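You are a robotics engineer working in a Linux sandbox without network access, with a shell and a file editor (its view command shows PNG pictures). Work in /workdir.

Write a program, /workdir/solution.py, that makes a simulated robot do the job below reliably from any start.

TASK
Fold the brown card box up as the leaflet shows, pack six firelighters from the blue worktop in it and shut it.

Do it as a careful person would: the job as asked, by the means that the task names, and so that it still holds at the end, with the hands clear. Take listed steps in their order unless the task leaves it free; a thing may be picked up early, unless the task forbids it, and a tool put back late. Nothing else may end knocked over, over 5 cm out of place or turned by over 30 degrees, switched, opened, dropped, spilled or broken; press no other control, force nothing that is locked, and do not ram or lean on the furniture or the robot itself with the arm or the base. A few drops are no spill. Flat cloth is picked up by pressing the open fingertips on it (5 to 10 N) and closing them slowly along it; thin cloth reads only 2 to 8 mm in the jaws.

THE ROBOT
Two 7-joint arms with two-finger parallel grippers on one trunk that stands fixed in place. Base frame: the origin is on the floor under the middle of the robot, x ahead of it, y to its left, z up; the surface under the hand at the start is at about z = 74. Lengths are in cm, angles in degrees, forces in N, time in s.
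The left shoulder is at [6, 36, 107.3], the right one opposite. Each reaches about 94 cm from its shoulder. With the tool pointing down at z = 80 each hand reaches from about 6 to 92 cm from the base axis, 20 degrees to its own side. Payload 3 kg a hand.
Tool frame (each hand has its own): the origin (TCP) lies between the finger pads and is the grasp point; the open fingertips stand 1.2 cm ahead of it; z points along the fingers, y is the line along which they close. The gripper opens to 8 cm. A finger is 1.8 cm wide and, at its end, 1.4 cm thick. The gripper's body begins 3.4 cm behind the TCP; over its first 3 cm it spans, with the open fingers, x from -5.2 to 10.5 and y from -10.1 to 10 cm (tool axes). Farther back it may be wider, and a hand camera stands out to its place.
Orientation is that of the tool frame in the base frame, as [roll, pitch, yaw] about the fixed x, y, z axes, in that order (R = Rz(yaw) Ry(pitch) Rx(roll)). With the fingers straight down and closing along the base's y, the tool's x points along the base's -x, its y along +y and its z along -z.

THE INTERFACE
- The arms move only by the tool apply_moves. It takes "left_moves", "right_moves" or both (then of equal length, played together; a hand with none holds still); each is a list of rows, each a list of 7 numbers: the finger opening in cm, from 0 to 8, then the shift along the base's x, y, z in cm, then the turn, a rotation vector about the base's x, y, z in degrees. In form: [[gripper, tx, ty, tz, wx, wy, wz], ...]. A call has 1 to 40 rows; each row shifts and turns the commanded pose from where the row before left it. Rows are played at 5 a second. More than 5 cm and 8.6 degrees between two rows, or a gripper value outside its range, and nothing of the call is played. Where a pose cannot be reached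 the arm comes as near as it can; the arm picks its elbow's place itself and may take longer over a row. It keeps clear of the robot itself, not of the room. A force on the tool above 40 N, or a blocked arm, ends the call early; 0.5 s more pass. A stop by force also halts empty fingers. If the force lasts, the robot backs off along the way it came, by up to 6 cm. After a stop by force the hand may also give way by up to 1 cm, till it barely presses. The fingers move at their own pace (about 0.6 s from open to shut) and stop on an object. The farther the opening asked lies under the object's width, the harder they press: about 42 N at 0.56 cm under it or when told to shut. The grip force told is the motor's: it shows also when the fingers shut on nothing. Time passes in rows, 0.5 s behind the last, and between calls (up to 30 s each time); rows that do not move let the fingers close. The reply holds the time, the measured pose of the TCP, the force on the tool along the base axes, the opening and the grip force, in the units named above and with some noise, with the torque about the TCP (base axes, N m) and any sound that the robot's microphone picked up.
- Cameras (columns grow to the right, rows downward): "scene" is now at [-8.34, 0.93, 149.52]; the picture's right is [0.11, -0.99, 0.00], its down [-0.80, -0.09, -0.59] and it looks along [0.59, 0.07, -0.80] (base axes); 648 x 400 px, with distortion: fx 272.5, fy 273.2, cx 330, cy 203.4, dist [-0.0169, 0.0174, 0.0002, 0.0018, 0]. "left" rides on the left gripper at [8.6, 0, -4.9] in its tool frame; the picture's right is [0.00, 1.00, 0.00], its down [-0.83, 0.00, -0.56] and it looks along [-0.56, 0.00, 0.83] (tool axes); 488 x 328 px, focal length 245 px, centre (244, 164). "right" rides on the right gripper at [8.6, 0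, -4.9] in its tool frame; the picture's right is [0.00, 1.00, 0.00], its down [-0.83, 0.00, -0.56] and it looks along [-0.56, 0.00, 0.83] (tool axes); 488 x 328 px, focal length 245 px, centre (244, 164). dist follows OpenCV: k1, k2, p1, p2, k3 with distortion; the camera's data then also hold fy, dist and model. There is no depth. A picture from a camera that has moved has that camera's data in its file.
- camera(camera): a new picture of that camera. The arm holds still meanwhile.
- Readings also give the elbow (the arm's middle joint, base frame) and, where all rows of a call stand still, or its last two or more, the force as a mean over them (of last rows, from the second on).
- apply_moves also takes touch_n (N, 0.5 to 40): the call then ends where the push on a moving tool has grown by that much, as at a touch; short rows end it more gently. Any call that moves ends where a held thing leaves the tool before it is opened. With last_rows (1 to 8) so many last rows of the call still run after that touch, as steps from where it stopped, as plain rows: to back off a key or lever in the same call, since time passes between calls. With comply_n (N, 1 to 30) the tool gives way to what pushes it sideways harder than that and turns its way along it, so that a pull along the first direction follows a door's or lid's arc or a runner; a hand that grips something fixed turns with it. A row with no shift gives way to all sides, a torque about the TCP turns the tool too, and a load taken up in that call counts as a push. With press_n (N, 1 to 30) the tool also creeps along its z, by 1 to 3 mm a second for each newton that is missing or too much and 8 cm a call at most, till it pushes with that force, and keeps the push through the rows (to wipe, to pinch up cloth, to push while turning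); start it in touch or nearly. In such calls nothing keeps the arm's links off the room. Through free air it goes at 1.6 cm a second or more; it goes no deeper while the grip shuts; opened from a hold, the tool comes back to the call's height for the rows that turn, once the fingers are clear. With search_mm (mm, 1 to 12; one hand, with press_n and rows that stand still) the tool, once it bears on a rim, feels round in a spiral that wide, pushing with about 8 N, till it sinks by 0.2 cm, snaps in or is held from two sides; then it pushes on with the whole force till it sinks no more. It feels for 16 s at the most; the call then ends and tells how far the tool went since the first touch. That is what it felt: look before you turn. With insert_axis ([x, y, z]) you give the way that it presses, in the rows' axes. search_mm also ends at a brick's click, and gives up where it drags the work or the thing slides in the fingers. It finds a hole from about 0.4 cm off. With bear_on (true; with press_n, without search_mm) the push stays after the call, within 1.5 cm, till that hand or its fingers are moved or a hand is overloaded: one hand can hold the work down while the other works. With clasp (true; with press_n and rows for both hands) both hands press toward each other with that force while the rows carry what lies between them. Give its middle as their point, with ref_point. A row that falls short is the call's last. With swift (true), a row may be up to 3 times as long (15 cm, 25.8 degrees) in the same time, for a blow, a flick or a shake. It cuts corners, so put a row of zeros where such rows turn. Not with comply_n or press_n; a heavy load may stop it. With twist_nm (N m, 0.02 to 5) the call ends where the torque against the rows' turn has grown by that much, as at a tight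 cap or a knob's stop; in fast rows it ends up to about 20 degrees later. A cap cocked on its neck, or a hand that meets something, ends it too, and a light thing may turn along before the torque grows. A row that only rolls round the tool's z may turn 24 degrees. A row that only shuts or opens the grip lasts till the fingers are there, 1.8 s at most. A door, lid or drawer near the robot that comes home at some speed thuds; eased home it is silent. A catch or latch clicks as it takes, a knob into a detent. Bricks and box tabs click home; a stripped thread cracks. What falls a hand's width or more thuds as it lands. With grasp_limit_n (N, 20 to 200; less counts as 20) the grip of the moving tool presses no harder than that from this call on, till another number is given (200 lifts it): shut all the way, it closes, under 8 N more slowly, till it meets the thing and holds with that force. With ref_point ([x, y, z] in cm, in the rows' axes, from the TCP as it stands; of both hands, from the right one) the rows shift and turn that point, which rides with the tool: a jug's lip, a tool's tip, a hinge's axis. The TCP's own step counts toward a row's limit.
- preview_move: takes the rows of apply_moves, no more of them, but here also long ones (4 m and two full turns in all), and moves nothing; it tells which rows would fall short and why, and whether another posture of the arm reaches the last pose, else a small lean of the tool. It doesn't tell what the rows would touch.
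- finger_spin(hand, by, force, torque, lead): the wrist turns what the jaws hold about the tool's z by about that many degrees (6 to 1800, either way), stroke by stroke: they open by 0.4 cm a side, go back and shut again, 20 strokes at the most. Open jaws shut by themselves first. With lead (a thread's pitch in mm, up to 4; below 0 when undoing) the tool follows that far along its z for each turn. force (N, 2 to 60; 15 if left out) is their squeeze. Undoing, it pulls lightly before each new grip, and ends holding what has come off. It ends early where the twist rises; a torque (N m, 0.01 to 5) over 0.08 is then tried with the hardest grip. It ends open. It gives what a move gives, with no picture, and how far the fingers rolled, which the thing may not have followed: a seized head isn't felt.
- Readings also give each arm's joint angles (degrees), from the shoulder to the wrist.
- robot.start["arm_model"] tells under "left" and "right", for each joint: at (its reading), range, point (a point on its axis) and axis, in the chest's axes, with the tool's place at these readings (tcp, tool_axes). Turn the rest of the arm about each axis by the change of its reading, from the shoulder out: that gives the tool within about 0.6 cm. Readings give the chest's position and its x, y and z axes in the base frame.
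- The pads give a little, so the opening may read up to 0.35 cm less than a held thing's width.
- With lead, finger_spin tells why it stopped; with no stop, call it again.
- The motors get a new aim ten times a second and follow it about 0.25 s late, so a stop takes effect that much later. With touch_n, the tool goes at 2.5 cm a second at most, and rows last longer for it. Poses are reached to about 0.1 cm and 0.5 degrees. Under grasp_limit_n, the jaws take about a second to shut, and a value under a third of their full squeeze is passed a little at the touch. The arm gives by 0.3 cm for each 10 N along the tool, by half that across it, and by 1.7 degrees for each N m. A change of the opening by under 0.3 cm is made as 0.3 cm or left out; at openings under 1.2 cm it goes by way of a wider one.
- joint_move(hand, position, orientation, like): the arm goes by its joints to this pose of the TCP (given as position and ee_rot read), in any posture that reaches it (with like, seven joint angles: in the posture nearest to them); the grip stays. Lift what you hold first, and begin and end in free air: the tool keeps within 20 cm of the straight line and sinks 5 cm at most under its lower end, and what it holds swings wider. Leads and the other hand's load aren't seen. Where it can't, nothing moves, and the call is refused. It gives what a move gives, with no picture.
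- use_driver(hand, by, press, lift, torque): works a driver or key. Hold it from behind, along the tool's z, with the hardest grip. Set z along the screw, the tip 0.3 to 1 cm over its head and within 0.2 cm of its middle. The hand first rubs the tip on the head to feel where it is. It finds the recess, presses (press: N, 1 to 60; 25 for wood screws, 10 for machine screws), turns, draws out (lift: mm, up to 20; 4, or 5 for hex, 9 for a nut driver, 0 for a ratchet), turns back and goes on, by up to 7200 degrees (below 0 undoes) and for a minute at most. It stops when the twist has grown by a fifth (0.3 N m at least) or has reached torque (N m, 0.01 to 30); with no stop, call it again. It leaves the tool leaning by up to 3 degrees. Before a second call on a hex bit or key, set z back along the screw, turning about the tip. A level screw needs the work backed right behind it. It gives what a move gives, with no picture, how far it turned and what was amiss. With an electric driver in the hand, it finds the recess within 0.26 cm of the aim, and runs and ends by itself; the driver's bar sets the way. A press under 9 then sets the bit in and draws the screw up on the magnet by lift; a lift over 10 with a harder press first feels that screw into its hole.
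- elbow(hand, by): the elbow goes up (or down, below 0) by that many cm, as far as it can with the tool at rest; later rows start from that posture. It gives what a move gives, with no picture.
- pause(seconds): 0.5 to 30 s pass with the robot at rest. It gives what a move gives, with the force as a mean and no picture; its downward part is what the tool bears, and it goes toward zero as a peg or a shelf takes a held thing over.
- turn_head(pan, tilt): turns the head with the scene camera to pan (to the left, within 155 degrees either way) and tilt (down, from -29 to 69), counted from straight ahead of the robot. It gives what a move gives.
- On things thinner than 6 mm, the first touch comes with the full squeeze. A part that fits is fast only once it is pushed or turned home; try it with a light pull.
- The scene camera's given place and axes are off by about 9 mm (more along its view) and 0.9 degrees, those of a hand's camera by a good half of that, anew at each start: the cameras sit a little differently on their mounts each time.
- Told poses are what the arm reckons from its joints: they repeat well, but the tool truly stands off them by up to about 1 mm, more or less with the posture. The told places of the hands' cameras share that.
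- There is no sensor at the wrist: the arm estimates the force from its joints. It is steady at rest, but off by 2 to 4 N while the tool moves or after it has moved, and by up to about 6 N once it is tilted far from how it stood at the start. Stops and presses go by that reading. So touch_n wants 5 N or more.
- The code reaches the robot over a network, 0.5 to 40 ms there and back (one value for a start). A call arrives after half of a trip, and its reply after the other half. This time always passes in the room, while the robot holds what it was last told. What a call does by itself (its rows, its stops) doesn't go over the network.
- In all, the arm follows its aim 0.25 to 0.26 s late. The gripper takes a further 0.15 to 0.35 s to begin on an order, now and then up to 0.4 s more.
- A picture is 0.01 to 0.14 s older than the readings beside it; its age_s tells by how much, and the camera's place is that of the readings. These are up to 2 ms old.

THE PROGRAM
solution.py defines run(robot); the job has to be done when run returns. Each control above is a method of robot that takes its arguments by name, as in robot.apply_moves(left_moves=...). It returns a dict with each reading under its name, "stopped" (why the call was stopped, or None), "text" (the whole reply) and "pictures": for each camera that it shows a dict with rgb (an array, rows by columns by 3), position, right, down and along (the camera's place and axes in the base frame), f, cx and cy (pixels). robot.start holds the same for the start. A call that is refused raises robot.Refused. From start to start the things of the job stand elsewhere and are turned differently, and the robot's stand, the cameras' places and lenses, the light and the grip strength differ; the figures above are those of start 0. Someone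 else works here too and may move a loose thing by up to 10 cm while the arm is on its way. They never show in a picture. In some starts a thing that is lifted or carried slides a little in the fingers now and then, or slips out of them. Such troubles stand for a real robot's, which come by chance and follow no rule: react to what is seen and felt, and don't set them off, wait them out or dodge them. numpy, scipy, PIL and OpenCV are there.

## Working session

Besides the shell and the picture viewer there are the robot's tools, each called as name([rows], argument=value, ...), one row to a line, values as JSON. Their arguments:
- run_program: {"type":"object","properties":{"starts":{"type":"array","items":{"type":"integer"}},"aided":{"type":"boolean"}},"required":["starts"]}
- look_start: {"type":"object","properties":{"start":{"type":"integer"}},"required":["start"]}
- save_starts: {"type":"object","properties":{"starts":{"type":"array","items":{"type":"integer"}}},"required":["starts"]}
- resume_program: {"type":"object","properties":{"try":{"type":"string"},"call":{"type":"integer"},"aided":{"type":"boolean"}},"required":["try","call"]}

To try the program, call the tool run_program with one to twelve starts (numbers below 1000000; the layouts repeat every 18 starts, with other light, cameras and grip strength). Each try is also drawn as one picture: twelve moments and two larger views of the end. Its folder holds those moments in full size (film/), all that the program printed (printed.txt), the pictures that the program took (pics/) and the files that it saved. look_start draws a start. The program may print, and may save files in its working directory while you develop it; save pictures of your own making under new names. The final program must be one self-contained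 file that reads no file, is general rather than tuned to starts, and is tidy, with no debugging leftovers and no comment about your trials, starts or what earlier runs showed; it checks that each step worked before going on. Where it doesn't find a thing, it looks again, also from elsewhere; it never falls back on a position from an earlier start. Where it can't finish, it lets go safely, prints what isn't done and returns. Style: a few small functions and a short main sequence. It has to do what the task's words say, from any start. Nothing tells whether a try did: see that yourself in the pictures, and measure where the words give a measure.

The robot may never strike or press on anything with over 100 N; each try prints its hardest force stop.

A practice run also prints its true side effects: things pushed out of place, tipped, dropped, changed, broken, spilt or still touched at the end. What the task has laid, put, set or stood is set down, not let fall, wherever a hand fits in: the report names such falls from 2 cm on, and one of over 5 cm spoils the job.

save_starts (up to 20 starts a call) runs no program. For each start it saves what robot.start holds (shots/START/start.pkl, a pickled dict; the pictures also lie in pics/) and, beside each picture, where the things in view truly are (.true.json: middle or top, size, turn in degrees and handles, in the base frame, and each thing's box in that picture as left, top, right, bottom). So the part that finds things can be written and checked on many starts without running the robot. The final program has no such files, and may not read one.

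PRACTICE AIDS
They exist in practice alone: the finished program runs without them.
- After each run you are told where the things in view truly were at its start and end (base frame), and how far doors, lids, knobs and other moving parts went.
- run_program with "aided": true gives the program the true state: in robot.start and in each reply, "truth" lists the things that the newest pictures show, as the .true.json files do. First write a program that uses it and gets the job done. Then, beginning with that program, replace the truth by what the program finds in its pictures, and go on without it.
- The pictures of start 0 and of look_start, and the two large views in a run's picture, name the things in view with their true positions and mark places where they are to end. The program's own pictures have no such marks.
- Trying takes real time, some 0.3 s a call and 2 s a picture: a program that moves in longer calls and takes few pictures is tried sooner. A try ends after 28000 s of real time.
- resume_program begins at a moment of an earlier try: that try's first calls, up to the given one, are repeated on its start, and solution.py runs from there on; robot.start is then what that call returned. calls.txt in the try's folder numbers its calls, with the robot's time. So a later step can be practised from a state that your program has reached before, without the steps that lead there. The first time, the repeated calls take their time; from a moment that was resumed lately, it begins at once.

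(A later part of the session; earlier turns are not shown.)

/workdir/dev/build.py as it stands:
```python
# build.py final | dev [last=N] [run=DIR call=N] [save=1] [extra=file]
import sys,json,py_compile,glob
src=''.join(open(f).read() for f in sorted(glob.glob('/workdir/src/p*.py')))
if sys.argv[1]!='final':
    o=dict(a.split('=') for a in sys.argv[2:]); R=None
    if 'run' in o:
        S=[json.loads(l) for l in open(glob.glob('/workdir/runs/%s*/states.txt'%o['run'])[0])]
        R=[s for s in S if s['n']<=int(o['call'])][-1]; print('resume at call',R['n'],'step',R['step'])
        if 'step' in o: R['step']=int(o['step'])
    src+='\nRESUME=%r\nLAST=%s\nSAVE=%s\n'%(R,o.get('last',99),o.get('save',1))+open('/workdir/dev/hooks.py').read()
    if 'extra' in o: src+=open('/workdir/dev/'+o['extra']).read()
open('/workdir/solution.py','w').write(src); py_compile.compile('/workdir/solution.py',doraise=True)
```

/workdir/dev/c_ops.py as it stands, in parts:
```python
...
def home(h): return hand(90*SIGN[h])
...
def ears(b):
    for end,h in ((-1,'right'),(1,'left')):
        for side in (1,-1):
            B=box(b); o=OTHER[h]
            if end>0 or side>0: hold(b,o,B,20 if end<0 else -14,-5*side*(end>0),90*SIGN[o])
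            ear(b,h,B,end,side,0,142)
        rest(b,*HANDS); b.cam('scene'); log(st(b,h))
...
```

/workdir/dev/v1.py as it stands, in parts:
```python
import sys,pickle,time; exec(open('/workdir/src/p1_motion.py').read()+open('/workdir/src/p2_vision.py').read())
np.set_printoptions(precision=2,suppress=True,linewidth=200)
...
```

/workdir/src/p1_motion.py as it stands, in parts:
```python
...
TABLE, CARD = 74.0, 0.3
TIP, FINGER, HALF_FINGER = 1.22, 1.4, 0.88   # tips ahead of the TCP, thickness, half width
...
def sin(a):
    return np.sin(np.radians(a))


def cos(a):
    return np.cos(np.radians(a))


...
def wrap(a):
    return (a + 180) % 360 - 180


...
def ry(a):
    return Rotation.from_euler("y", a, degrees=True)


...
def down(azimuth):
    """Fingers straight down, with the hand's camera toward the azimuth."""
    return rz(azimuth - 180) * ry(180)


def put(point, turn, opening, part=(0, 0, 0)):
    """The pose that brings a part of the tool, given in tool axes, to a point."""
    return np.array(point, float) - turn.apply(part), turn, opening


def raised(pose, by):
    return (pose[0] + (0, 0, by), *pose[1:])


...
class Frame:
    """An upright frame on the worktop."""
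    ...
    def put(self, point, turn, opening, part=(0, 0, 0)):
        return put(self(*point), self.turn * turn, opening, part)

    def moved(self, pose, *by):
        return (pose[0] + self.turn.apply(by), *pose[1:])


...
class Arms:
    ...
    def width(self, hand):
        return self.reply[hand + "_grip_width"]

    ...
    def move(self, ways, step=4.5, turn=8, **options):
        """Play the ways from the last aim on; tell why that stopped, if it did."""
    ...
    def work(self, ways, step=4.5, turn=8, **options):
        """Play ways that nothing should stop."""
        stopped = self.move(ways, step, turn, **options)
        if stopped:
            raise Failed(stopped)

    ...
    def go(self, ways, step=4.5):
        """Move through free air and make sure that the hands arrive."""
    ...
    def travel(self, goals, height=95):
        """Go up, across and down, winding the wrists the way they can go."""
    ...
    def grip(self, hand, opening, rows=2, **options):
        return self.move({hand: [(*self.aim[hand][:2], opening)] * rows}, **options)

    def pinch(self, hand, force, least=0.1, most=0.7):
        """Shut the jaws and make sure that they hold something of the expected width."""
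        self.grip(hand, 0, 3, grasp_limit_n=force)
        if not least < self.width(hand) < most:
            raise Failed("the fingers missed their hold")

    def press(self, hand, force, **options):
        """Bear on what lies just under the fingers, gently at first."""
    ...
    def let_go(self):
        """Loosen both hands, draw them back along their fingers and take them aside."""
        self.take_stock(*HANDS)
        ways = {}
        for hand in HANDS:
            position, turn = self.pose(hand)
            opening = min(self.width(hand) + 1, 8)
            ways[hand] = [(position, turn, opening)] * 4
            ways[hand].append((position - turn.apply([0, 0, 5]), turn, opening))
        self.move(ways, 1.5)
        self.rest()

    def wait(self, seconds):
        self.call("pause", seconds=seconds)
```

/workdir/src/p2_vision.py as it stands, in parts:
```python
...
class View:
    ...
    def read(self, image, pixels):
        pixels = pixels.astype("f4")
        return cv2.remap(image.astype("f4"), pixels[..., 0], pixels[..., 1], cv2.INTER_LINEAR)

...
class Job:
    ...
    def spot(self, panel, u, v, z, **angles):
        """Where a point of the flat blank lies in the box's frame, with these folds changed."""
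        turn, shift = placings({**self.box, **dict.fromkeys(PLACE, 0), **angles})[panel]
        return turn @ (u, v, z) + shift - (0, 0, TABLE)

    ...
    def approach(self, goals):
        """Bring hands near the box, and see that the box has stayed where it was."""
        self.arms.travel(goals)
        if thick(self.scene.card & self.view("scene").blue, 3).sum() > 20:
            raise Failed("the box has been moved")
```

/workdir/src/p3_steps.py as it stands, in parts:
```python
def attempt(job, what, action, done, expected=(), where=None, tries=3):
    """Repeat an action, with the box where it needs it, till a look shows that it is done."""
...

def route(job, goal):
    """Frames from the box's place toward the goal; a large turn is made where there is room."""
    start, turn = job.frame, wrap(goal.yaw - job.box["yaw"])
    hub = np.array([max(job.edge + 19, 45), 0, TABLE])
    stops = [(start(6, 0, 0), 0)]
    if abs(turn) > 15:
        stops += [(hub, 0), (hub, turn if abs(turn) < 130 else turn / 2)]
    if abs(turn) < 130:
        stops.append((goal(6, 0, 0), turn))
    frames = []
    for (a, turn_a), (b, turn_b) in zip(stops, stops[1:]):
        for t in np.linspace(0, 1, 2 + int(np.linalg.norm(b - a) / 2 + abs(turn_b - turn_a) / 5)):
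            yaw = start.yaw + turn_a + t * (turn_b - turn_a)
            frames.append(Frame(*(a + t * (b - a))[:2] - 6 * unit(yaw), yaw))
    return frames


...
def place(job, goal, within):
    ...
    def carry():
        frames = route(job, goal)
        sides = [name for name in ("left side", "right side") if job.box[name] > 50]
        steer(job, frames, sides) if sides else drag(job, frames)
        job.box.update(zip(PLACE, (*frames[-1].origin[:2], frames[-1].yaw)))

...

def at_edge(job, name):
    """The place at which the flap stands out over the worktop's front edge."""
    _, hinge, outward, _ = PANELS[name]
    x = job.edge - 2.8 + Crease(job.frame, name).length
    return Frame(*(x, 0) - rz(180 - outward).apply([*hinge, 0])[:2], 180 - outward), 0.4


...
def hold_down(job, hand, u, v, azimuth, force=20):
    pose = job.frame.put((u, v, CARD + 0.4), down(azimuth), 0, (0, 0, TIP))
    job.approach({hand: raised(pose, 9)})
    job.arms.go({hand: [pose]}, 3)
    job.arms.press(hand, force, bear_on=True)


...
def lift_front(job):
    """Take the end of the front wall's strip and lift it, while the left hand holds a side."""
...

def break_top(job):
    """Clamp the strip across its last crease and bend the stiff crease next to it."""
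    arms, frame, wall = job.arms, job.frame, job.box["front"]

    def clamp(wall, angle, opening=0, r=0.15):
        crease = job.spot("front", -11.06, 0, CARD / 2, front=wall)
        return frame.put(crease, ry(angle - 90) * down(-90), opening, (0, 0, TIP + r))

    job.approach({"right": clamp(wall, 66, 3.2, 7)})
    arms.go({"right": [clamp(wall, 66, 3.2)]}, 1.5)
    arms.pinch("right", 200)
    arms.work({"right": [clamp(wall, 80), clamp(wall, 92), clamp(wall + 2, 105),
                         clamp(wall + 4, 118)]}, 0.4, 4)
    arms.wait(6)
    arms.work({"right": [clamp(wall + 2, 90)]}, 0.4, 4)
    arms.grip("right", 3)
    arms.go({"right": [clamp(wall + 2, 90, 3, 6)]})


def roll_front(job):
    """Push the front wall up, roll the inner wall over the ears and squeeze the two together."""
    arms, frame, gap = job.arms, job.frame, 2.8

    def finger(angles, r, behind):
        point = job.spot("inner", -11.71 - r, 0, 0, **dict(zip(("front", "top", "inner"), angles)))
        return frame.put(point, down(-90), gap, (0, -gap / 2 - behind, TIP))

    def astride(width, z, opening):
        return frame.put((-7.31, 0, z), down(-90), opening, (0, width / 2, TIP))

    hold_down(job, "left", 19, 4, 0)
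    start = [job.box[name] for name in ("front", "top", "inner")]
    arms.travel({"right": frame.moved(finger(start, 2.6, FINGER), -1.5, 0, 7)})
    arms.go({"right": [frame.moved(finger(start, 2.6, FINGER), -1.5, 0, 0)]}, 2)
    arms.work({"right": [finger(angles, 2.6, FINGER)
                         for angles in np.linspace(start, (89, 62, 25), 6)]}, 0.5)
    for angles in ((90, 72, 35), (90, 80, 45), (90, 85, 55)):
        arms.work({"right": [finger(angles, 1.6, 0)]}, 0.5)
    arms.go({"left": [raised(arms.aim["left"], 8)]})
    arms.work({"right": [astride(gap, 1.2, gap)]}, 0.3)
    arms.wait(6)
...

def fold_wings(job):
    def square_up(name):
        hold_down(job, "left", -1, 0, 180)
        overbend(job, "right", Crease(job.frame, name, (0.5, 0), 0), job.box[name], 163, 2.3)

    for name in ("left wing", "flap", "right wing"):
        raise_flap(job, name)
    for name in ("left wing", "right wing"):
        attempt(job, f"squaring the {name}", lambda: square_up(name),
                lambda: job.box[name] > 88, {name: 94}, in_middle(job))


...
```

View /workdir/pics/v.png

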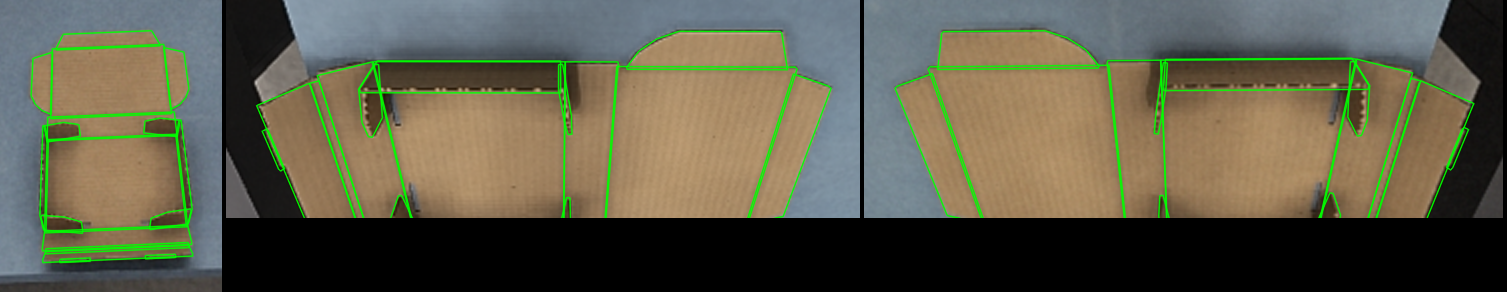

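```bash
cd /workdir; for s in 5 1 2; do echo == $s; awk '/STEP 2/,/DO raising/' runs/062_start$s/log.txt | grep -E 'drag:63[68]|LOOK' | cut -c1-100 | head -$((s==5?24:14)); done; grep -h '^edge' runs/062_start*/log.txt | cut -c1-12
```

```text
== 5
   . 117 drag:636 l g0.00 F[-4  2  9] r g0.00 F[ 1 -1  6] [ 49.6  12.4  74.1 -19. ] 
   . 118 drag:638 l g0.00 F[ 1 -1  8] r g0.00 F[-1  2  6] [ 43.8   3.1  74.2 -12. ] 
   . 119 drag:638 l g0.00 F[4 0 6] r g0.00 F[-5 -1  8] [42.6 -0.7 74.2 29. ] 
   . 120 drag:638 l g0.00 F[2 0 4] r g0.00 F[ 1 -4  8] [44.7 -4.5 74.2 69. ] 
   . 121 drag:638 l g0.00 F[ 3 -2  6] r g0.00 F[ 3 -3  7] [37.1  0.9 74.2 70. ] 
LOOK 130 t=237 [37.   0.9 69.9] err [-0.02 -0.02 -0.07] 
   . 134 drag:636 l g0.00 F[-1  0  7] r g0.00 F[ 0 -1  8] [37.   1.  74.2 70. ] 
  TEXT 135 ['drag:638', 'carry:668'] stopped in row 5 (left hand): the force on the tool passed its 
   . 135 drag:638 l g0.00 F[0 2 0] r g0.00 F[0 0 1] [37.6  0.6 74.1 70. ] 
LOOK 143 t=256 [37.5  0.5 70.5] err [-0.04 -0.06  0.47] 
   . 147 drag:636 l g0.04 F[0 3 6] r g0.00 F[-1 -2  8] [37.5  0.6 74.2 70. ] 
  TEXT 148 ['drag:638', 'carry:668'] stopped in row 4 (left hand): the force on the tool passed its 
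   . 148 drag:638 l g0.04 F[0 1 0] r g0.00 F[ 0 -1  0] [37.9  0.3 74.2 71. ] 
LOOK 157 t=277 [37.9  0.3 70.6] err [-0.04 -0.01 -0.37] 
   . 161 drag:636 l g0.00 F[-1  3  7] r g0.00 F[-1 -2  7] [37.9  0.3 74.2 71. ] 
  TEXT 162 ['drag:638', 'carry:668'] stopped in row 6 (left hand): the force on the tool passed its 
   . 162 drag:638 l g0.59 F[0 1 0] r g0.00 F[ 2 -1  1] [39.1 -0.4 74.2 71. ] 
LOOK 170 t=298 [39.1 -0.4 71. ] err [-0.07 -0.04 -0.02] 
   . 174 drag:636 l g0.00 F[-1  2  8] r g0.00 F[ 0 -1  7] [39.2 -0.4 74.2 71. ] 
   . 175 drag:638 l g0.00 F[3 0 4] r g0.00 F[ 3 -4  6] [46.8 -5.5 74.2 88. ] 
   . 176 drag:638 l g0.00 F[ 4 -3  9] r g0.00 F[ 2 -5  8] [39.8 -0.1 74.1 89. ] 
LOOK 184 t=330 [39.7 -0.1 89.4] err [-0.09 -0.1   0.44] 
   . 188 drag:636 l g0.00 F[ 0  3 10] r g0.04 F[-2 -1  7] [39.8  0.  74.2 89. ] 
   . 189 drag:638 l g0.00 F[-3  1  7] r g0.04 F[-2 -2  6] [40.3  0.  74.1 90. ] 
== 1
   . 116 drag:636 l g0.00 F[-1  2  7] r g0.00 F[ 0 -2  8] [ 46.4  -0.4  74.2 -35. ] 
   . 117 drag:638 l g0.00 F[ 3 -2  7] r g0.00 F[-3  1  9] [ 39.9   1.3  74.2 -11. ] 
   . 118 drag:638 l g0.00 F[3 2 7] r g0.00 F[-3  0  5] [40.2 -2.4 74.2 33. ] 
   . 119 drag:638 l g0.00 F[4 1 5] r g0.00 F[ 1 -2  4] [42.9 -4.9 74.2 74. ] 
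   . 120 drag:638 l g0.00 F[ 2 -1  6] r g0.00 F[ 2 -4  5] [34.9  0.4 74.1 74. ] 
LOOK 129 t=234 [35.   0.4 74. ] err [ 0.07 -0.15 -0.01] 
   . 133 drag:636 l g0.00 F[0 2 7] r g0.00 F[ 0 -1  7] [34.9  0.5 74.2 74. ] 
   . 134 drag:638 l g0.00 F[4 0 7] r g0.00 F[ 3 -4  6] [42.7 -5.4 74.2 88. ] 
   . 135 drag:638 l g0.00 F[ 4 -1  7] r g0.00 F[ 3 -4  6] [35.3  0.1 74.2 91. ] 
LOOK 142 t=263 [35.4 -0.  90.7] err [ 0.16 -0.11 -0.26] Lw:11/0
== 2
   . 114 drag:636 l g0.00 F[-2  0  7] r g0.00 F[-3 -2  7] [61.   5.2 74.1 18. ] 
   . 115 drag:638 l g0.00 F[2 2 6] r g0.00 F[-4 -1  6] [54.6 -2.2 74.2 30. ] 
   . 116 drag:638 l g0.00 F[2 2 7] r g0.00 F[-2 -2  6] [56.6 -4.4 74.1 68. ] 
   . 117 drag:638 l g0.00 F[ 5 -1  6] r g0.00 F[ 0 -2  7] [49.6  1.1 74.1 74. ] 
LOOK 126 t=220 [49.6  1.1 74.5] err [ 0.07 -0.11  0.45] 
   . 130 drag:636 l g0.00 F[-3  2  7] r g0.00 F[-2 -2  7] [49.5  1.2 74.2 74. ] 
   . 131 drag:638 l g0.00 F[1 0 6] r g0.00 F[ 1 -1  6] [56.8 -5.1 74.2 87. ] 
   . 132 drag:638 l g0.00 F[1 1 7] r g0.00 F[-1 -1  6] [50.   0.3 74.2 89. ] 
LOOK 140 t=250 [50.   0.2 89. ] err [ 0.1  -0.09  0.01] 
edge 25.3500
edge 40.2000
edge 30.2500
```

```bash
cd /workdir; cat > dev/ed.py <<'E'
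V='/workdir/src/p2_vision.py'; S='/workdir/src/p3_steps.py'; M='/workdir/src/p4_main.py'; A='/workdir/src/p1_motion.py'
def sub(f,a,b):
    s=open(f).read(); assert s.count(a)==1,(f,a,s.count(a)); open(f,'w').write(s.replace(a,b))
def span(f,a,z,b):
    "replace from a up to (not including) z"
    s=open(f).read(); assert s.count(a)==1,(a,s.count(a)); i=s.index(a); j=s.index(z,i+1); open(f,'w').write(s[:i]+b+s[j:])
E
python3 - <<'E'
exec(open('/workdir/dev/ed.py').read())
span(S,'def route(','    frames = []','''def route(job, goal, most):
    """Frames toward the goal. A large turn is made where there is room, and ends the route."""
    start, turn = job.frame, wrap(goal.yaw - job.box["yaw"])
    hub = np.array([max(job.edge + 19, 45), 0, TABLE])
    stops = [(start(6, 0, 0), 0)]
    if abs(turn) > 12:
        stops += [(hub, 0), (hub, turn if abs(turn) < 130 else turn / 2)]
    if abs(turn) < most:
        stops.append((goal(6, 0, 0), turn))
''')
sub(S,'''        frames = route(job, goal)
        sides = [name for name in ("left side", "right side") if job.box[name] > 50]
''','''        sides = [name for name in ("left side", "right side") if job.box[name] > 50]
        frames = route(job, goal, 130 if sides else 30)
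''')
sub(S,'def at_edge(job, name):','def at_edge(job, name, y=0):')
sub(S,'return Frame(*(x, 0) - rz','return Frame(*(x, y) - rz')
span(S,'def break_top(job):','def fold_wings','''def break_top(job):
    """Clamp the strip across its last crease and bend the stiff crease next to it."""
    arms, frame, wall = job.arms, job.frame, np.clip(job.box["front"], 22, 26)

    def clamp(rise, angle, r, opening=0):
        crease = job.spot("front", -11.06, 0, CARD / 2, front=wall + rise)
        return frame.put(crease, ry(angle - 90) * down(-90), opening, (0, 0, TIP + r))

    job.approach({"right": clamp(0, 66, 7, 3.2)})
    for r in (-0.15, -0.45, -0.75):
        arms.grip("right", 3.2)
        arms.work({"right": [clamp(0, 66, r, 3.2)]}, 1.5)
        arms.pinch("right", 200, most=1)
        if arms.width("right") > CARD + 0.02:
            break
    arms.work({"right": [clamp(rise, angle, r) for rise, angle in
                         ((0, 80), (0, 92), (2, 105), (4, 118))]}, 0.4, 4)
    arms.wait(6)
    arms.work({"right": [clamp(2, 90, r)]}, 0.4, 4)
    arms.grip("right", 3)
    arms.go({"right": [clamp(2, 90, 6, 3)]})


def astride(job, z, width, opening=None):
    """The right hand with one finger behind the front wall and the other in the tray."""
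    return job.frame.put((-7.31, -7, z), down(-90), width if opening is None else opening,
                         (0, width / 2, TIP))


def squeeze(job, *steps):
    """Springy card that gives in the jaws stops a move, which then has to be made again."""
    for step in steps:
        for _ in range(4):
            if not job.arms.move({"right": [astride(job, *step)]}, 0.2, grasp_limit_n=20):
                break


def roll_over(job):
    """Push the front wall up with one fingertip and roll the inner wall over the ears."""
    arms, frame, chain = job.arms, job.frame, ("front", "top", "inner")

    def finger(angles):
        over = sum(angles) > 180   # from there on the fingertip's other edge bears
        point = job.spot("inner", -14.5 + 1.1 * over, -7, 0, **dict(zip(chain, angles)))
        return frame.put(point, down(-90), 2.8, (0, -1.4 - FINGER * (not over), TIP))

    hold_down(job, "left", 19, -6, 0)
    start = np.array([job.box[name] for name in chain])
    upright = np.maximum((89, 60, 28), start * (0, 1, 1) + 10)
    before = frame.moved(finger(start), -1.5 * sin(sum(start)), 0, -1.5 * cos(sum(start)))
    arms.travel({"right": raised(before, 7)})
    arms.go({"right": [before]}, 2)
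    arms.work({"right": [finger(angles) for angles in np.linspace(start, upright, 6)]}, 0.5)
    arms.work({"right": [finger(angles) for angles in np.linspace(upright, (90, 80, 58), 4)]}, 0.4)
    arms.go({"left": [raised(arms.aim["left"], 8)]})
    squeeze(job, (3, 1.95), (2.85, 1.5))
    arms.wait(5)
    squeeze(job, (1.7, 2.1))


def lock_front(job):
    """Squeeze the two walls together and press on their top till the tabs click home."""
    arms = job.arms
    if job.box["top"] + job.box["inner"] < 130:
        roll_over(job)
    else:
        job.approach({"right": astride(job, 10, 5)})
    squeeze(job, (0.55, 2.8), (0.55, 2.2), (0.55, 1.6), (0.55, 0.95, 0))
    arms.pinch("right", 200, 0.6, 1.6)
    on_top = job.frame.put((-5.9, 7, 4.9), down(90), 0, (0, 0, TIP))
    arms.travel({"left": raised(on_top, 7)})
    arms.go({"left": [on_top]}, 2)
    for force in (20, 28, 28):
        arms.press("left", force, bear_on=True)
        for opening in (1.2, 0, 1.05):
            if arms.clicks < 2:
                arms.grip("right", opening, 5, grasp_limit_n=20)
        if arms.clicks >= 2:
            break
    arms.grip("right", 3)
    arms.wait(5)
    arms.move({"left": [raised(on_top, z) for z in (0, 7)]}, 1)
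    arms.go({"right": [astride(job, 9, 0.95, 3)]}, 3)


def fold_front(job):
    attempt(job, "lifting the front wall", lambda: lift_front(job),
            lambda: job.box["front"] > 15, {"front": 26, "inner": 28}, at_edge(job, "inner", 7))
    attempt(job, "breaking the wall's top", lambda: break_top(job),
            lambda: job.box["top"] + job.box["inner"] > 45, {"front": 24, "top": 30, "inner": 26})
    attempt(job, "locking the front wall", lambda: lock_front(job),
            lambda: job.arms.clicks >= 2 and job.box["front"] > 80,
            {"front": 89, "top": 89, "inner": 90, "left front ear": 90, "right front ear": 90})


''')
sub(A,'''            opening = min(self.width(hand) + 1, 8)
''','''            opening = min(self.width(hand) + 2.2, 8) if self.width(hand) > 0.15 else 0
''')
E
python3 dev/build.py dev save=0
```

```text
(no output)
```

run_program(starts=[1,2,4,5], aided=true)

```text
start 1: the program ran to its end; ended at 1317 s after 672 calls; force stops 2, the hardest at 40 N; side effects: none; picture: runs/063_start1/film.png
truly, at the start (base frame, cm): brown card box middle [46.3, -0.4, 74.1], turned -125.0 degrees; firelighter middle [37.2, 35.0, 75.3], turned -6.0 degrees; brown card box inside top [46.5, -0.5, 74.3], turned -125.0 degrees; firelighter middle [37.4, 24.2, 75.3], turned -78.0 degrees; firelighter middle [58.5, -30.3, 75.3], turned 84.0 degrees; firelighter middle [50.2, -28.5, 75.3], turned 168.0 degrees; firelighter middle [32.3, -26.0, 75.3], turned 84.0 degrees; firelighter middle [45.2, 28.1, 75.3], turned 3.0 degrees; brown card box right lid wing middle [55.3, -19.0, 74.1], turned to 0.0 degrees (shut 90.0, open 0.0); brown card box right back ear middle [47.4, -14.6, 74.1], turned to 0.0 degrees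 (shut 90.0, open 0.0); brown card box left front ear middle [45.0, 14.0, 74.1], turned to 0.0 degrees (shut 90.0, open 0.0); brown card box left side middle [52.7, 8.8, 74.1], turned to 0.0 degrees (shut 90.0, open 0.0); brown card box lid middle [60.9, -10.5, 74.1], turned to 0.0 degrees (shut 90.0, open 0.0); brown card box lid flap middle [67.6, -15.1, 74.1], turned to 0.0 degrees (shut 90.0, open 0.0); brown card box left back ear middle [60.1, 3.6, 74.1], turned to 0.0 degrees (shut 90.0, open 0.0); brown card box back wall middle [53.8, -5.6, 74.1], turned to -0.0 degrees (shut 90.0, open 0.0)
truly, at the end (base frame, cm): brown card box middle [45.0, 0.0, 74.1], turned -90.0 degrees; firelighter middle [36.3, 44.0, 75.3], turned -78.0 degrees; brown card box inside top [45.2, 0.0, 74.3], turned -90.0 degrees; firelighter middle [36.5, -44.0, 75.3], turned 84.0 degrees; firelighter middle [44.2, 44.1, 75.3], turned 2.0 degrees; firelighter middle [44.5, -44.0, 75.3], turned 168.0 degrees; firelighter middle [52.3, -44.0, 75.3], turned 84.0 degrees; firelighter middle [52.3, 44.0, 75.3], turned -6.0 degrees; brown card box left lid wing middle [59.2, 8.7, 82.5], turned to 90.0 degrees (shut 90.0, open 0.0); brown card box right lid wing middle [59.2, -8.5, 82.5], turned to 94.5 degrees (shut 90.0, open 0.0); brown card box left side middle [45.0, 9.1, 76.1], turned to 90.6 degrees (shut 90.0, open 0.0); brown card box right side middle [45.0, -9.2, 76.1], turned to 89.4 degrees (shut 90.0, open 0.0); brown card box left back ear middle [51.9, 6.9, 76.1], turned to 86.2 degrees (shut 90.0, open 0.0); brown card box right back ear middle [52.0, -6.9, 76.1], turned to 84.9 degrees (shut 90.0, open 0.0); brown card box lid flap middle [64.4, 0.0, 87.1], turned to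 67.9 degrees (shut 90.0, open 0.0)
truly, parts that move: brown card box right lid wing turns from 90 (shut) to 0 (open) degrees: 0 at the start, 0 to 159.1 on the way, 94.5 at the end; brown card box right back ear turns from 90 (shut) to 0 (open) degrees: 0 at the start, -34.3 to 140.5 on the way, 84.9 at the end; brown card box left front ear turns from 90 (shut) to 0 (open) degrees: 0 at the start, -34.1 to 139.7 on the way, 89.5 at the end; brown card box left side turns from 90 (shut) to 0 (open) degrees: 0 at the start, 0 to 149.9 on the way, 90.6 at the end; brown card box lid turns from 90 (shut) to 0 (open) degrees: 0 at the start, -0.6 to 10.8 on the way, 0.6 at the end; brown card box lid flap turns from 90 (shut) to 0 (open) degrees: 0 at the start, 0 to 117.3 on the way, 67.9 at the end; brown card box left back ear turns from 90 (shut) to 0 (open) degrees: 0 at the start, -34.7 to 140.4 on the way, 86.2 at the end; brown card box back wall turns from 90 (shut) to 0 (open) degrees: -0 at the start, -0.5 to 42.2 on the way, 41.7 at the end
moving the box: stopped in row 4 (right hand): the force on the tool passed its limit at 40 N (the readings are from after the stop); the commanded pose is now the measured one
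Stopped: the box could not be made out. Not done: pack the firelighters; shut the lid

start 2: the program ran to its end; ended at 445 s after 263 calls; force stops 0; side effects: none; picture: runs/063_start2/film.png
truly, at the start (base frame, cm): brown card box middle [60.9, 5.2, 74.1], turned -72.0 degrees; firelighter middle [51.8, 25.0, 75.3], turned -93.0 degrees; brown card box inside top [61.1, 5.3, 74.3], turned -72.0 degrees; firelighter middle [68.0, 23.0, 75.3], turned 10.0 degrees; firelighter middle [51.7, -29.8, 75.3], turned 122.0 degrees; firelighter middle [76.9, -24.0, 75.3], turned 140.0 degrees; firelighter middle [54.6, -19.5, 75.3], turned 68.0 degrees; firelighter middle [62.2, 30.8, 75.3], turned -58.0 degrees; brown card box left side middle [57.4, 15.8, 74.1], turned to 0.0 degrees (shut 90.0, open 0.0); brown card box left front ear middle [48.7, 12.9, 74.1], turned to 0.0 degrees (shut 90.0, open 0.0); brown card box left back ear middle [66.0, 18.6, 74.1], turned to 0.0 degrees (shut 90.0, open 0.0); brown card box right front ear middle [55.6, -8.2, 74.1], turned to 0.0 degrees (shut 90.0, open 0.0); brown card box left lid wing middle [74.8, 20.5, 74.1], turned to 0.0 degrees (shut 90.0, open 0.0); brown card box right side middle [64.4, -5.3, 74.1], turned to 0.0 degrees (shut 90.0, open 0.0); brown card box front wall middle [52.3, 2.4, 74.1], turned to -0.0 degrees (shut 90.0, open 0.0); brown card box back wall middle [69.6, 8.1, 74.1], turned to -0.0 degrees (shut 90.0, open 0.0)
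truly, at the end (base frame, cm): brown card box middle [58.1, 5.3, 74.2], turned 162.0 degrees; firelighter middle [50.6, -44.1, 75.3], turned 67.0 degrees; brown card box inside top [58.0, 5.1, 74.3], turned 162.0 degrees; firelighter middle [50.6, 44.1, 75.3], turned 10.0 degrees; firelighter middle [58.6, -44.0, 75.3], turned 140.0 degrees; firelighter middle [58.5, 44.0, 75.3], turned -94.0 degrees; firelighter middle [66.5, -44.1, 75.3], turned 123.0 degrees; firelighter middle [66.5, 44.1, 75.3], turned -58.0 degrees; brown card box lid flap middle [50.0, -19.4, 74.2], turned to 0.0 degrees (shut 90.0, open 0.0); brown card box right front ear middle [50.4, 17.5, 74.2], turned to 0.3 degrees (shut 90.0, open 0.0); brown card box inner wall middle [62.3, 18.3, 74.2], turned to -0.0 degrees (shut 90.0, open 0.0); brown card box wall top middle [61.6, 16.1, 74.2], turned to -0.0 degrees (shut 90.0, open 0.0); brown card box left lid wing middle [62.1, -15.0, 74.2], turned to 0.1 degrees (shut 90.0, open 0.0); brown card box front wall middle [60.9, 13.9, 74.2], turned to 0.0 degrees (shut 90.0, open 0.0); brown card box lid middle [52.6, -11.6, 74.2], turned to 0.0 degrees (shut 90.0, open 0.0); brown card box right side middle [47.5, 8.7, 74.2], turned to 1.1 degrees (shut 90.0, open 0.0)
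truly, parts that move: brown card box left side turns from 90 (shut) to 0 (open) degrees: 0 at the start, 0 to 117.3 on the way, 68 at the end; brown card box left front ear turns from 90 (shut) to 0 (open) degrees: 0 at the start, 0 to 0 on the way, 0 at the end; brown card box left back ear turns from 90 (shut) to 0 (open) degrees: 0 at the start, 0 to 0 on the way, 0 at the end; brown card box right front ear turns from 90 (shut) to 0 (open) degrees: 0 at the start, 0 to 0.3 on the way, 0.3 at the end; brown card box left lid wing turns from 90 (shut) to 0 (open) degrees: 0 at the start, 0 to 0.1 on the way, 0.1 at the end; brown card box right side turns from 90 (shut) to 0 (open) degrees: 0 at the start, 0 to 1.2 on the way, 1.1 at the end; brown card box front wall turns from 90 (shut) to 0 (open) degrees: -0 at the start, -0 to 0.3 on the way, 0 at the end; brown card box back wall turns from 90 (shut) to 0 (open) degrees: -0 at the start, -0.1 to 0.1 on the way, -0 at the end
Stopped: moving the box did not succeed. Not done: fold up the sides; fold in the ears; roll the front wall into its slots; fold the lid's wings and flap; raise the back wall; pack the firelighters; shut the lid

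start 4: the program ran to its end; ended at 1017 s after 536 calls; force stops 4, the hardest at 40 N; side effects: none; picture: runs/063_start4/film.png
truly, at the start (base frame, cm): brown card box middle [50.7, 4.7, 74.1], turned -70.0 degrees; firelighter middle [46.5, 28.1, 75.3], turned -120.0 degrees; brown card box inside top [50.9, 4.8, 74.3], turned -70.0 degrees; firelighter middle [65.4, 29.5, 75.3], turned -4.0 degrees; firelighter middle [41.3, -16.6, 75.3], turned 78.0 degrees; firelighter middle [55.2, -16.5, 75.3], turned 135.0 degrees; firelighter middle [45.9, 43.0, 75.3], turned -59.0 degrees; firelighter middle [48.2, -24.5, 75.3], turned 71.0 degrees; brown card box right side middle [54.6, -5.7, 74.1], turned to 0.0 degrees (shut 90.0, open 0.0); brown card box right back ear middle [63.1, -2.6, 74.1], turned to 0.0 degrees (shut 90.0, open 0.0); brown card box right front ear middle [45.9, -8.9, 74.1], turned to 0.0 degrees (shut 90.0, open 0.0); brown card box left lid wing middle [64.1, 20.4, 74.1], turned to 0.0 degrees (shut 90.0, open 0.0); brown card box left back ear middle [55.4, 18.2, 74.1], turned to 0.0 degrees (shut 90.0, open 0.0); brown card box right lid wing middle [71.1, 1.4, 74.1], turned to 0.0 degrees (shut 90.0, open 0.0); brown card box back wall middle [59.3, 7.9, 74.1], turned to -0.0 degrees (shut 90.0, open 0.0); brown card box left side middle [46.9, 15.1, 74.1], turned to 0.0 degrees (shut 90.0, open 0.0)
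truly, at the end (base frame, cm): brown card box middle [51.4, 2.5, 74.2], turned -96.0 degrees; firelighter middle [40.3, -44.1, 75.3], turned 135.0 degrees; brown card box inside top [51.5, 2.5, 74.3], turned -96.0 degrees; firelighter middle [48.3, -44.1, 75.3], turned 77.0 degrees; firelighter middle [56.3, -44.0, 75.3], turned 71.0 degrees; firelighter middle [56.3, 44.0, 75.3], turned -120.0 degrees; firelighter middle [64.3, 44.0, 75.3], turned -3.0 degrees; firelighter middle [45.9, 43.0, 75.3], turned -59.0 degrees; brown card box left side middle [52.4, 11.7, 76.1], turned to 85.6 degrees (shut 90.0, open 0.0); brown card box left front ear middle [45.0, 10.1, 76.3], turned to 81.7 degrees (shut 90.0, open 0.0); brown card box left back ear middle [59.2, 8.8, 76.2], turned to 81.6 degrees (shut 90.0, open 0.0); brown card box right side middle [50.4, -7.1, 76.1], turned to 77.0 degrees (shut 90.0, open 0.0); brown card box right back ear middle [57.7, -5.7, 76.5], turned to 81.2 degrees (shut 90.0, open 0.0); brown card box right lid wing middle [68.2, -9.5, 74.2], turned to 0.4 degrees (shut 90.0, open 0.0); brown card box left lid wing middle [70.3, 10.7, 74.2], turned to 0.6 degrees (shut 90.0, open 0.0); brown card box right front ear middle [42.1, -4.4, 76.4], turned to 46.8 degrees (shut 90.0, open 0.0)
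truly, parts that move: brown card box right side turns from 90 (shut) to 0 (open) degrees: 0 at the start, 0 to 147.3 on the way, 77 at the end; brown card box right back ear turns from 90 (shut) to 0 (open) degrees: 0 at the start, -26.9 to 139.2 on the way, 81.2 at the end; brown card box right front ear turns from 90 (shut) to 0 (open) degrees: 0 at the start, -26.3 to 141.2 on the way, 46.8 at the end; brown card box left lid wing turns from 90 (shut) to 0 (open) degrees: 0 at the start, 0 to 0.6 on the way, 0.6 at the end; brown card box left back ear turns from 90 (shut) to 0 (open) degrees: 0 at the start, -28.7 to 139.7 on the way, 81.6 at the end; brown card box right lid wing turns from 90 (shut) to 0 (open) degrees: 0 at the start, 0 to 0.4 on the way, 0.4 at the end; brown card box back wall turns from 90 (shut) to 0 (open) degrees: -0 at the start, -2.5 to 0.4 on the way, -0 at the end; brown card box left side turns from 90 (shut) to 0 (open) degrees: 0 at the start, 0 to 148.3 on the way, 85.6 at the end
moving the box: stopped in row 31 (right hand): the force on the tool passed its limit at 40 N (the readings are from after the stop); the commanded pose is now the measured one
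moving the box: stopped in row 10 (right hand): the force on the tool passed its limit at 40 N (the readings are from after the stop); the commanded pose is now the measured one
moving the box: stopped in row 4 (right hand): the force on the tool passed its limit at 40 N (the readings are from after the stop); the commanded pose is now the measured one
moving the box: stopped in row 9 (right hand): the force on the tool passed its limit at 40 N (the readings are from after the stop); the commanded pose is now the measured one
locking the front wall: the fingers missed their hold
Stopped: the box could not be made out. Not done: roll the front wall into its slots; fold the lid's wings and flap; raise the back wall; pack the firelighters; shut the lid

start 5: the program ran to its end; ended at 978 s after 505 calls; force stops 2, the hardest at 45 N; side effects: none; picture: runs/063_start5/film.png
truly, at the start (base frame, cm): brown card box middle [49.6, 12.4, 74.1], turned -109.0 degrees; firelighter middle [54.6, 40.4, 75.3], turned -25.0 degrees; brown card box inside top [49.7, 12.3, 74.3], turned -109.0 degrees; firelighter middle [43.0, -6.9, 75.3], turned 58.0 degrees; firelighter middle [63.8, 30.2, 75.3], turned 50.0 degrees; firelighter middle [42.1, 31.7, 75.3], turned -68.0 degrees; firelighter middle [58.3, -9.6, 75.3], turned 127.0 degrees; firelighter middle [49.3, -25.4, 75.3], turned 105.0 degrees; brown card box left front ear middle [44.5, 25.9, 74.1], turned to 0.0 degrees (shut 90.0, open 0.0); brown card box left side middle [53.2, 22.9, 74.1], turned to 0.0 degrees (shut 90.0, open 0.0); brown card box front wall middle [40.9, 15.4, 74.1], turned to -0.0 degrees (shut 90.0, open 0.0); brown card box wall top middle [38.8, 16.1, 74.1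], turned to -0.0 degrees (shut 90.0, open 0.0); brown card box inner wall middle [36.7, 16.9, 74.1], turned to 0.0 degrees (shut 90.0, open 0.0); brown card box right back ear middle [54.5, -1.0, 74.1], turned to 0.0 degrees (shut 90.0, open 0.0); brown card box left back ear middle [61.7, 19.9, 74.1], turned to 0.0 degrees (shut 90.0, open 0.0); brown card box right side middle [45.9, 1.9, 74.1], turned to 0.0 degrees (shut 90.0, open 0.0)
truly, at the end (base frame, cm): brown card box middle [40.1, 8.2, 74.2], turned -75.0 degrees; firelighter middle [40.3, -44.0, 75.3], turned 57.0 degrees; brown card box inside top [40.2, 8.3, 74.3], turned -75.0 degrees; firelighter middle [48.1, -44.0, 75.3], turned 127.0 degrees; firelighter middle [56.3, -44.1, 75.3], turned 103.0 degrees; firelighter middle [40.3, 44.0, 75.3], turned 50.0 degrees; firelighter middle [64.3, 44.1, 75.3], turned -68.0 degrees; firelighter middle [48.3, 44.0, 75.3], turned -26.0 degrees; brown card box left lid wing middle [54.8, 22.7, 74.2], turned to 0.5 degrees (shut 90.0, open 0.0); brown card box left back ear middle [45.1, 17.0, 76.3], turned to 80.9 degrees (shut 90.0, open 0.0); brown card box left side middle [37.6, 17.3, 76.1], turned to 83.4 degrees (shut 90.0, open 0.0); brown card box lid middle [57.2, 12.8, 74.2], turned to 0.0 degrees (shut 90.0, open 0.0); brown card box lid flap middle [65.1, 15.0, 74.2], turned to 0.1 degrees (shut 90.0, open 0.0); brown card box back wall middle [48.9, 10.6, 74.2], turned to -0.0 degrees (shut 90.0, open 0.0); brown card box left front ear middle [31.3, 13.1, 76.4], turned to 82.1 degrees (shut 90.0, open 0.0); brown card box right back ear middle [48.8, 3.2, 76.3], turned to 81.9 degrees (shut 90.0, open 0.0)
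truly, parts that move: brown card box left front ear turns from 90 (shut) to 0 (open) degrees: 0 at the start, -30.2 to 139.8 on the way, 82.1 at the end; brown card box left side turns from 90 (shut) to 0 (open) degrees: 0 at the start, 0 to 148.9 on the way, 83.4 at the end; brown card box front wall turns from 90 (shut) to 0 (open) degrees: -0 at the start, -0.6 to 43.2 on the way, 8.8 at the end; brown card box wall top turns from 90 (shut) to 0 (open) degrees: -0 at the start, -0.1 to 144.3 on the way, 82.8 at the end; brown card box inner wall turns from 90 (shut) to 0 (open) degrees: 0 at the start, 0 to 57.4 on the way, 29.4 at the end; brown card box right back ear turns from 90 (shut) to 0 (open) degrees: 0 at the start, -25.8 to 140.4 on the way, 81.9 at the end; brown card box left back ear turns from 90 (shut) to 0 (open) degrees: 0 at the start, -30.9 to 138.7 on the way, 80.9 at the end; brown card box right side turns from 90 (shut) to 0 (open) degrees: 0 at the start, 0 to 146.9 on the way, 84.6 at the end
locking the front wall: the fingers missed their hold
locking the front wall: the fingers missed their hold
locking the front wall: the fingers missed their hold
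Stopped: locking the front wall did not succeed. Not done: roll the front wall into its slots; fold the lid's wings and flap; raise the back wall; pack the firelighters; shut the lid
```

```bash
cd /workdir; f(){ cut -c1-${1:-150} | sed 's/Ls:.*Rbe:[0-9/]*//'; }; echo == 1; awk '/DO breaking/,/STEP 5/' runs/063_start1/log.txt | f; awk '/STEP 5/,/XXX/' runs/063_start1/log.txt | grep -v '^   \.' | sed 's/front:.*inner:[0-9/]* //' | cut -c1-210
```

```text
== 1
DO breaking the wall's top 409
   . 412 break_top:831 r g3.25 F[-2  1  1] [37.6  6.8 74.2  0. ] 
   . 413 break_top:832 r g3.25 F[-1 -1  2] [37.6  6.8 74.2  0. ] 
   . 414 pinch:221 r g0.39 F[ 0 -1  4] [38.   6.8 74.2  0. ] top:14 inner:34
   . 415 break_top:836 r g0.37 F[-2 -2  6] [37.8  6.8 74.2  0. ] top:67 inner:31
   . 416 break_top:838 l g8.01 F[0 1 0] r g0.36 F[-1 -2  5] [37.8  6.8 74.2  0. ] 
   . 417 break_top:839 r g0.31 F[-1 -1  3] [37.9  6.8 74.2  0. ] top:50 inner:19 front:23
   . 418 break_top:840 r g3.01 F[-1 -1  1] [38.   6.8 74.2  0. ] top:37 inner:22
   . 419 break_top:841 r g3.01 F[0 0 0] [38.   6.8 74.2  0. ] 
LOOK 426 t=825 [38.   6.7  0.5] err [-0.01 -0.09  0.48] front:22/23 top:44/37 inner:15/22 
DO locking the front wall 426
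   . 429 hold_down:689 l g0.00 F[1 0 1] [38.   6.8 74.2  0. ] 
   . 430 press:227 l g0.00 F[2 2 5] [38.   6.8 74.2  0. ] 
   . 431 press:230 l g0.00 F[-4  6 20] [38.   6.8 74.2  0. ] 
   . 433 roll_over:872 r g2.81 F[-1  0  2] [38.1  6.7 74.2  0. ] 
   . 434 roll_over:873 r g2.81 F[-2  1  3] [38.1  6.7 74.2  0. ] Rfe:87 inner:41 top:60 Rs:84 front:77
   . 435 roll_over:874 r g2.81 F[ 2 -8 29] [38.1  6.7 74.2  0. ] top:67 inner:46 front:82
   . 436 roll_over:875 l g0.00 F[1 1 0] [38.1  6.7 74.2  0. ] 
   . 437 roll_over:875 l g0.00 F[0 1 0] [38.1  6.8 74.2  0. ] 
  TEXT 438 ['squeeze:854', 'roll_over:876'] stopped in row 2 (right hand): the force on the tool passed its limit at 40 N (the readings are from after
   . 438 squeeze:854 r g2.35 F[-2 -1  6] [38.2  6.8 74.2  0. ] top:64 front:84
  TEXT 439 ['squeeze:854', 'roll_over:876'] stopped in row 6 (right hand): the held thing left the tool; the commanded pose is now the measured one
   . 439 squeeze:854 r g1.53 F[0 1 5] [38.3  6.8 74.1  0. ] Rfe:89 top:96 Rs:90 inner:58 front:88
   . 440 squeeze:854 r g2.02 F[0 1 3] [38.1  6.8 74.2  0. ] top:92 inner:47
  TEXT 441 ['squeeze:854', 'roll_over:876'] stopped in row 2 (right hand): the held thing left the tool; the commanded pose is now the measured one
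   . 441 squeeze:854 r g1.60 F[0 1 3] [38.1  6.8 74.2  0. ] top:97 inner:52
   . 442 squeeze:854 r g1.60 F[0 0 5] [38.1  6.8 74.1  0. ] 
   . 443 roll_over:877 l g0.00 F[1 1 0] r g1.60 F[0 0 5] [38.1  6.8 74.1  0. ] 
   . 444 squeeze:854 r g2.07 F[-2  0  8] [38.   6.8 74.1  1. ] inner:55
   . 445 squeeze:854 r g2.86 F[-2  0  6] [38.   6.8 74.2  1. ] 
   . 446 squeeze:854 r g2.36 F[1 1 4] [38.   6.8 74.1  1. ] inner:64 top:94
   . 447 squeeze:854 r g1.85 F[-1  0  4] [38.   6.8 74.1  1. ] inner:85 top:81
   . 448 squeeze:854 r g0.94 F[1 1 1] [38.   6.7 74.2  0. ] front:90 inner:108 top:72
   . 449 pinch:221 r g0.92 F[0 1 1] [38.1  6.7 74.2  1. ] 
   . 451 lock_front:892 l g0.00 F[0 1 1] [38.1  6.8 74.2  1. ] Lfe:90
   . 452 press:227 l g0.00 F[0 1 3] [38.1  6.7 74.2  0. ] 
   . 453 press:230 l g0.00 F[-2  6 20] [38.1  6.7 74.2  0. ] 
  TEXT 454 ['lock_front:897', 'act:1209'] heard: click, click
   . 454 lock_front:897 r g1.12 F[ 1 -1  1] [38.   6.7 74.2  0. ] inner:93 top:86
   . 455 lock_front:900 r g3.03 F[ 0 -1  1] [38.   6.7 74.2  0. ] 
   . 456 lock_front:901 l g0.00 F[ 1  5 21] r g3.03 F[ 0 -1  1] [38.   6.7 74.2  0. ] 
   . 457 lock_front:902 l g0.00 F[ 0  2 -2] [38.1  6.7 74.2  0. ] 
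   . 458 lock_front:903 r g3.03 F[0 0 1] [38.1  6.7 74.2  0. ] 
LOOK 464 t=900 [38.1  6.6  0.4] err [ 0.04 -0.12  0.43] front:91/89 top:67/87 inner:90/92 
END 464 t=900 [38.1  6.6  0.4] err [ 0.04 -0.12  0.43] front:91/89 top:67/87 inner:90/92 
STEP 5 fold the lid's wings and flap 464
STEP 5 fold the lid's wings and flap 464
DO moving the box 464
LOOK 478 t=931 [ 34.5 -19.9  90.2] err [ 0.16 -0.11  0.22] Ls:90/90 Lfe:84/90 Lbe:81/82 Rs:90/91 Rfe:82/90 Rbe:81/82
DO raising the left wing 478
LOOK 497 t=976 [ 34.7 -20.   90.1] err [ 0.19 -0.07  0.07] Ls:90/90 Lfe:84/90 Lbe:81/82 Lw:65/68 Rs:91/90 Rfe:82/90 Rbe:81/82
DO moving the box 497
LOOK 511 t=1001 [  49.9   -0.3 -179.9] err [ 0.11 -0.17  0.13] Ls:90/90 Lfe:84/90 Lbe:81/82 Lw:65/68 Rs:91/91 Rfe:82/90 Rbe:81/82
DO raising the flap 511
LOOK 530 t=1045 [  50.    -0.4 -180. ] err [ 0.05 -0.08  0.02] flap:68/68 Ls:90/90 Lfe:84/90 Lbe:81/82 Lw:65/68 Rs:91/91 Rfe:82/90 Rbe:81/82
DO moving the box 530
LOOK 544 t=1071 [ 34.3  19.5 -90.1] err [ 0.12 -0.11 -0.15] flap:68/68 Ls:90/90 Lfe:84/90 Lbe:81/82 Lw:65/68 Rs:91/91 Rfe:82/90 Rbe:81/82
DO raising the right wing 544
LOOK 563 t=1116 [ 34.7  19.4 -90.4] err [ 0.15 -0.11 -0.4 ] flap:68/68 Ls:90/90 Lfe:84/90 Lbe:81/82 Lw:66/68 Rs:91/91 Rfe:82/90 Rbe:81/82 Rw:72/68
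DO moving the box 563
LOOK 576 t=1136 [ 45.1   6.  -90.2] err [ 0.15 -0.17 -0.17] flap:68/68 Ls:92/90 Lfe:84/90 Lbe:81/82 Lw:69/68 Rs:91/91 Rfe:82/90 Rbe:81/82 Rw:72/68
DO squaring the left wing 576
LOOK 599 t=1174 [ 45.1   6.  -90.2] err [ 0.08 -0.09 -0.17] flap:68/68 Ls:92/90 Lfe:84/90 Lbe:81/82 Lw:92/92 Rs:92/91 Rfe:82/90 Rbe:81/82 Rw:72/68
DO squaring the right wing 599
LOOK 622 t=1212 [ 45.2   6.  -89.7] err [ 0.09 -0.15  0.34] flap:68/68 Ls:92/90 Lfe:84/90 Lbe:81/82 Lw:92/92 Rs:92/91 Rfe:82/90 Rbe:81/82 Rw:98/95
END 622 t=1212 [ 45.2   6.  -89.7] err [ 0.09 -0.15  0.34] flap:68/68 Ls:92/90 Lfe:84/90 Lbe:81/82 Lw:92/92 Rs:92/91 Rfe:82/90 Rbe:81/82 Rw:98/95
STEP 6 raise the back wall 622
DO raising the back wall 622
LOOK 647 t=1276 [ 45.2   5.8 -89.5] err [ 0.15 -0.15  0.51] back:43/42 flap:68/68 Ls:91/89 Lfe:84/90 Lbe:81/82 Lw:92/90 Rs:91/89 Rfe:82/90 Rbe:81/82 Rw:98/95
END 647 t=1276 [ 45.2   5.8 -89.5] err [ 0.15 -0.15  0.51] back:43/42 flap:68/68 Ls:91/89 Lfe:84/90 Lbe:81/82 Lw:92/90 Rs:91/89 Rfe:82/90 Rbe:81/82 Rw:98/95
STEP 7 pack the firelighters 647
DO moving the box 647
  BADVIEW 660 scene
  BADVIEW 665 scene
  BADVIEW 670 scene
LOOK 670 t=1310 [45.6  0.   0. ] err [0.6 0.  0. ] back:42/42 flap:68/68 Ls:92/91 Lfe:82/90 Lbe:85/86 Lw:97/90 Rs:91/89 Rfe:82/90 Rbe:84/85 Rw:96/94
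PRINT 670 Stopped: the box could not be made out. Not done: pack the firelighters; shut the lid
```

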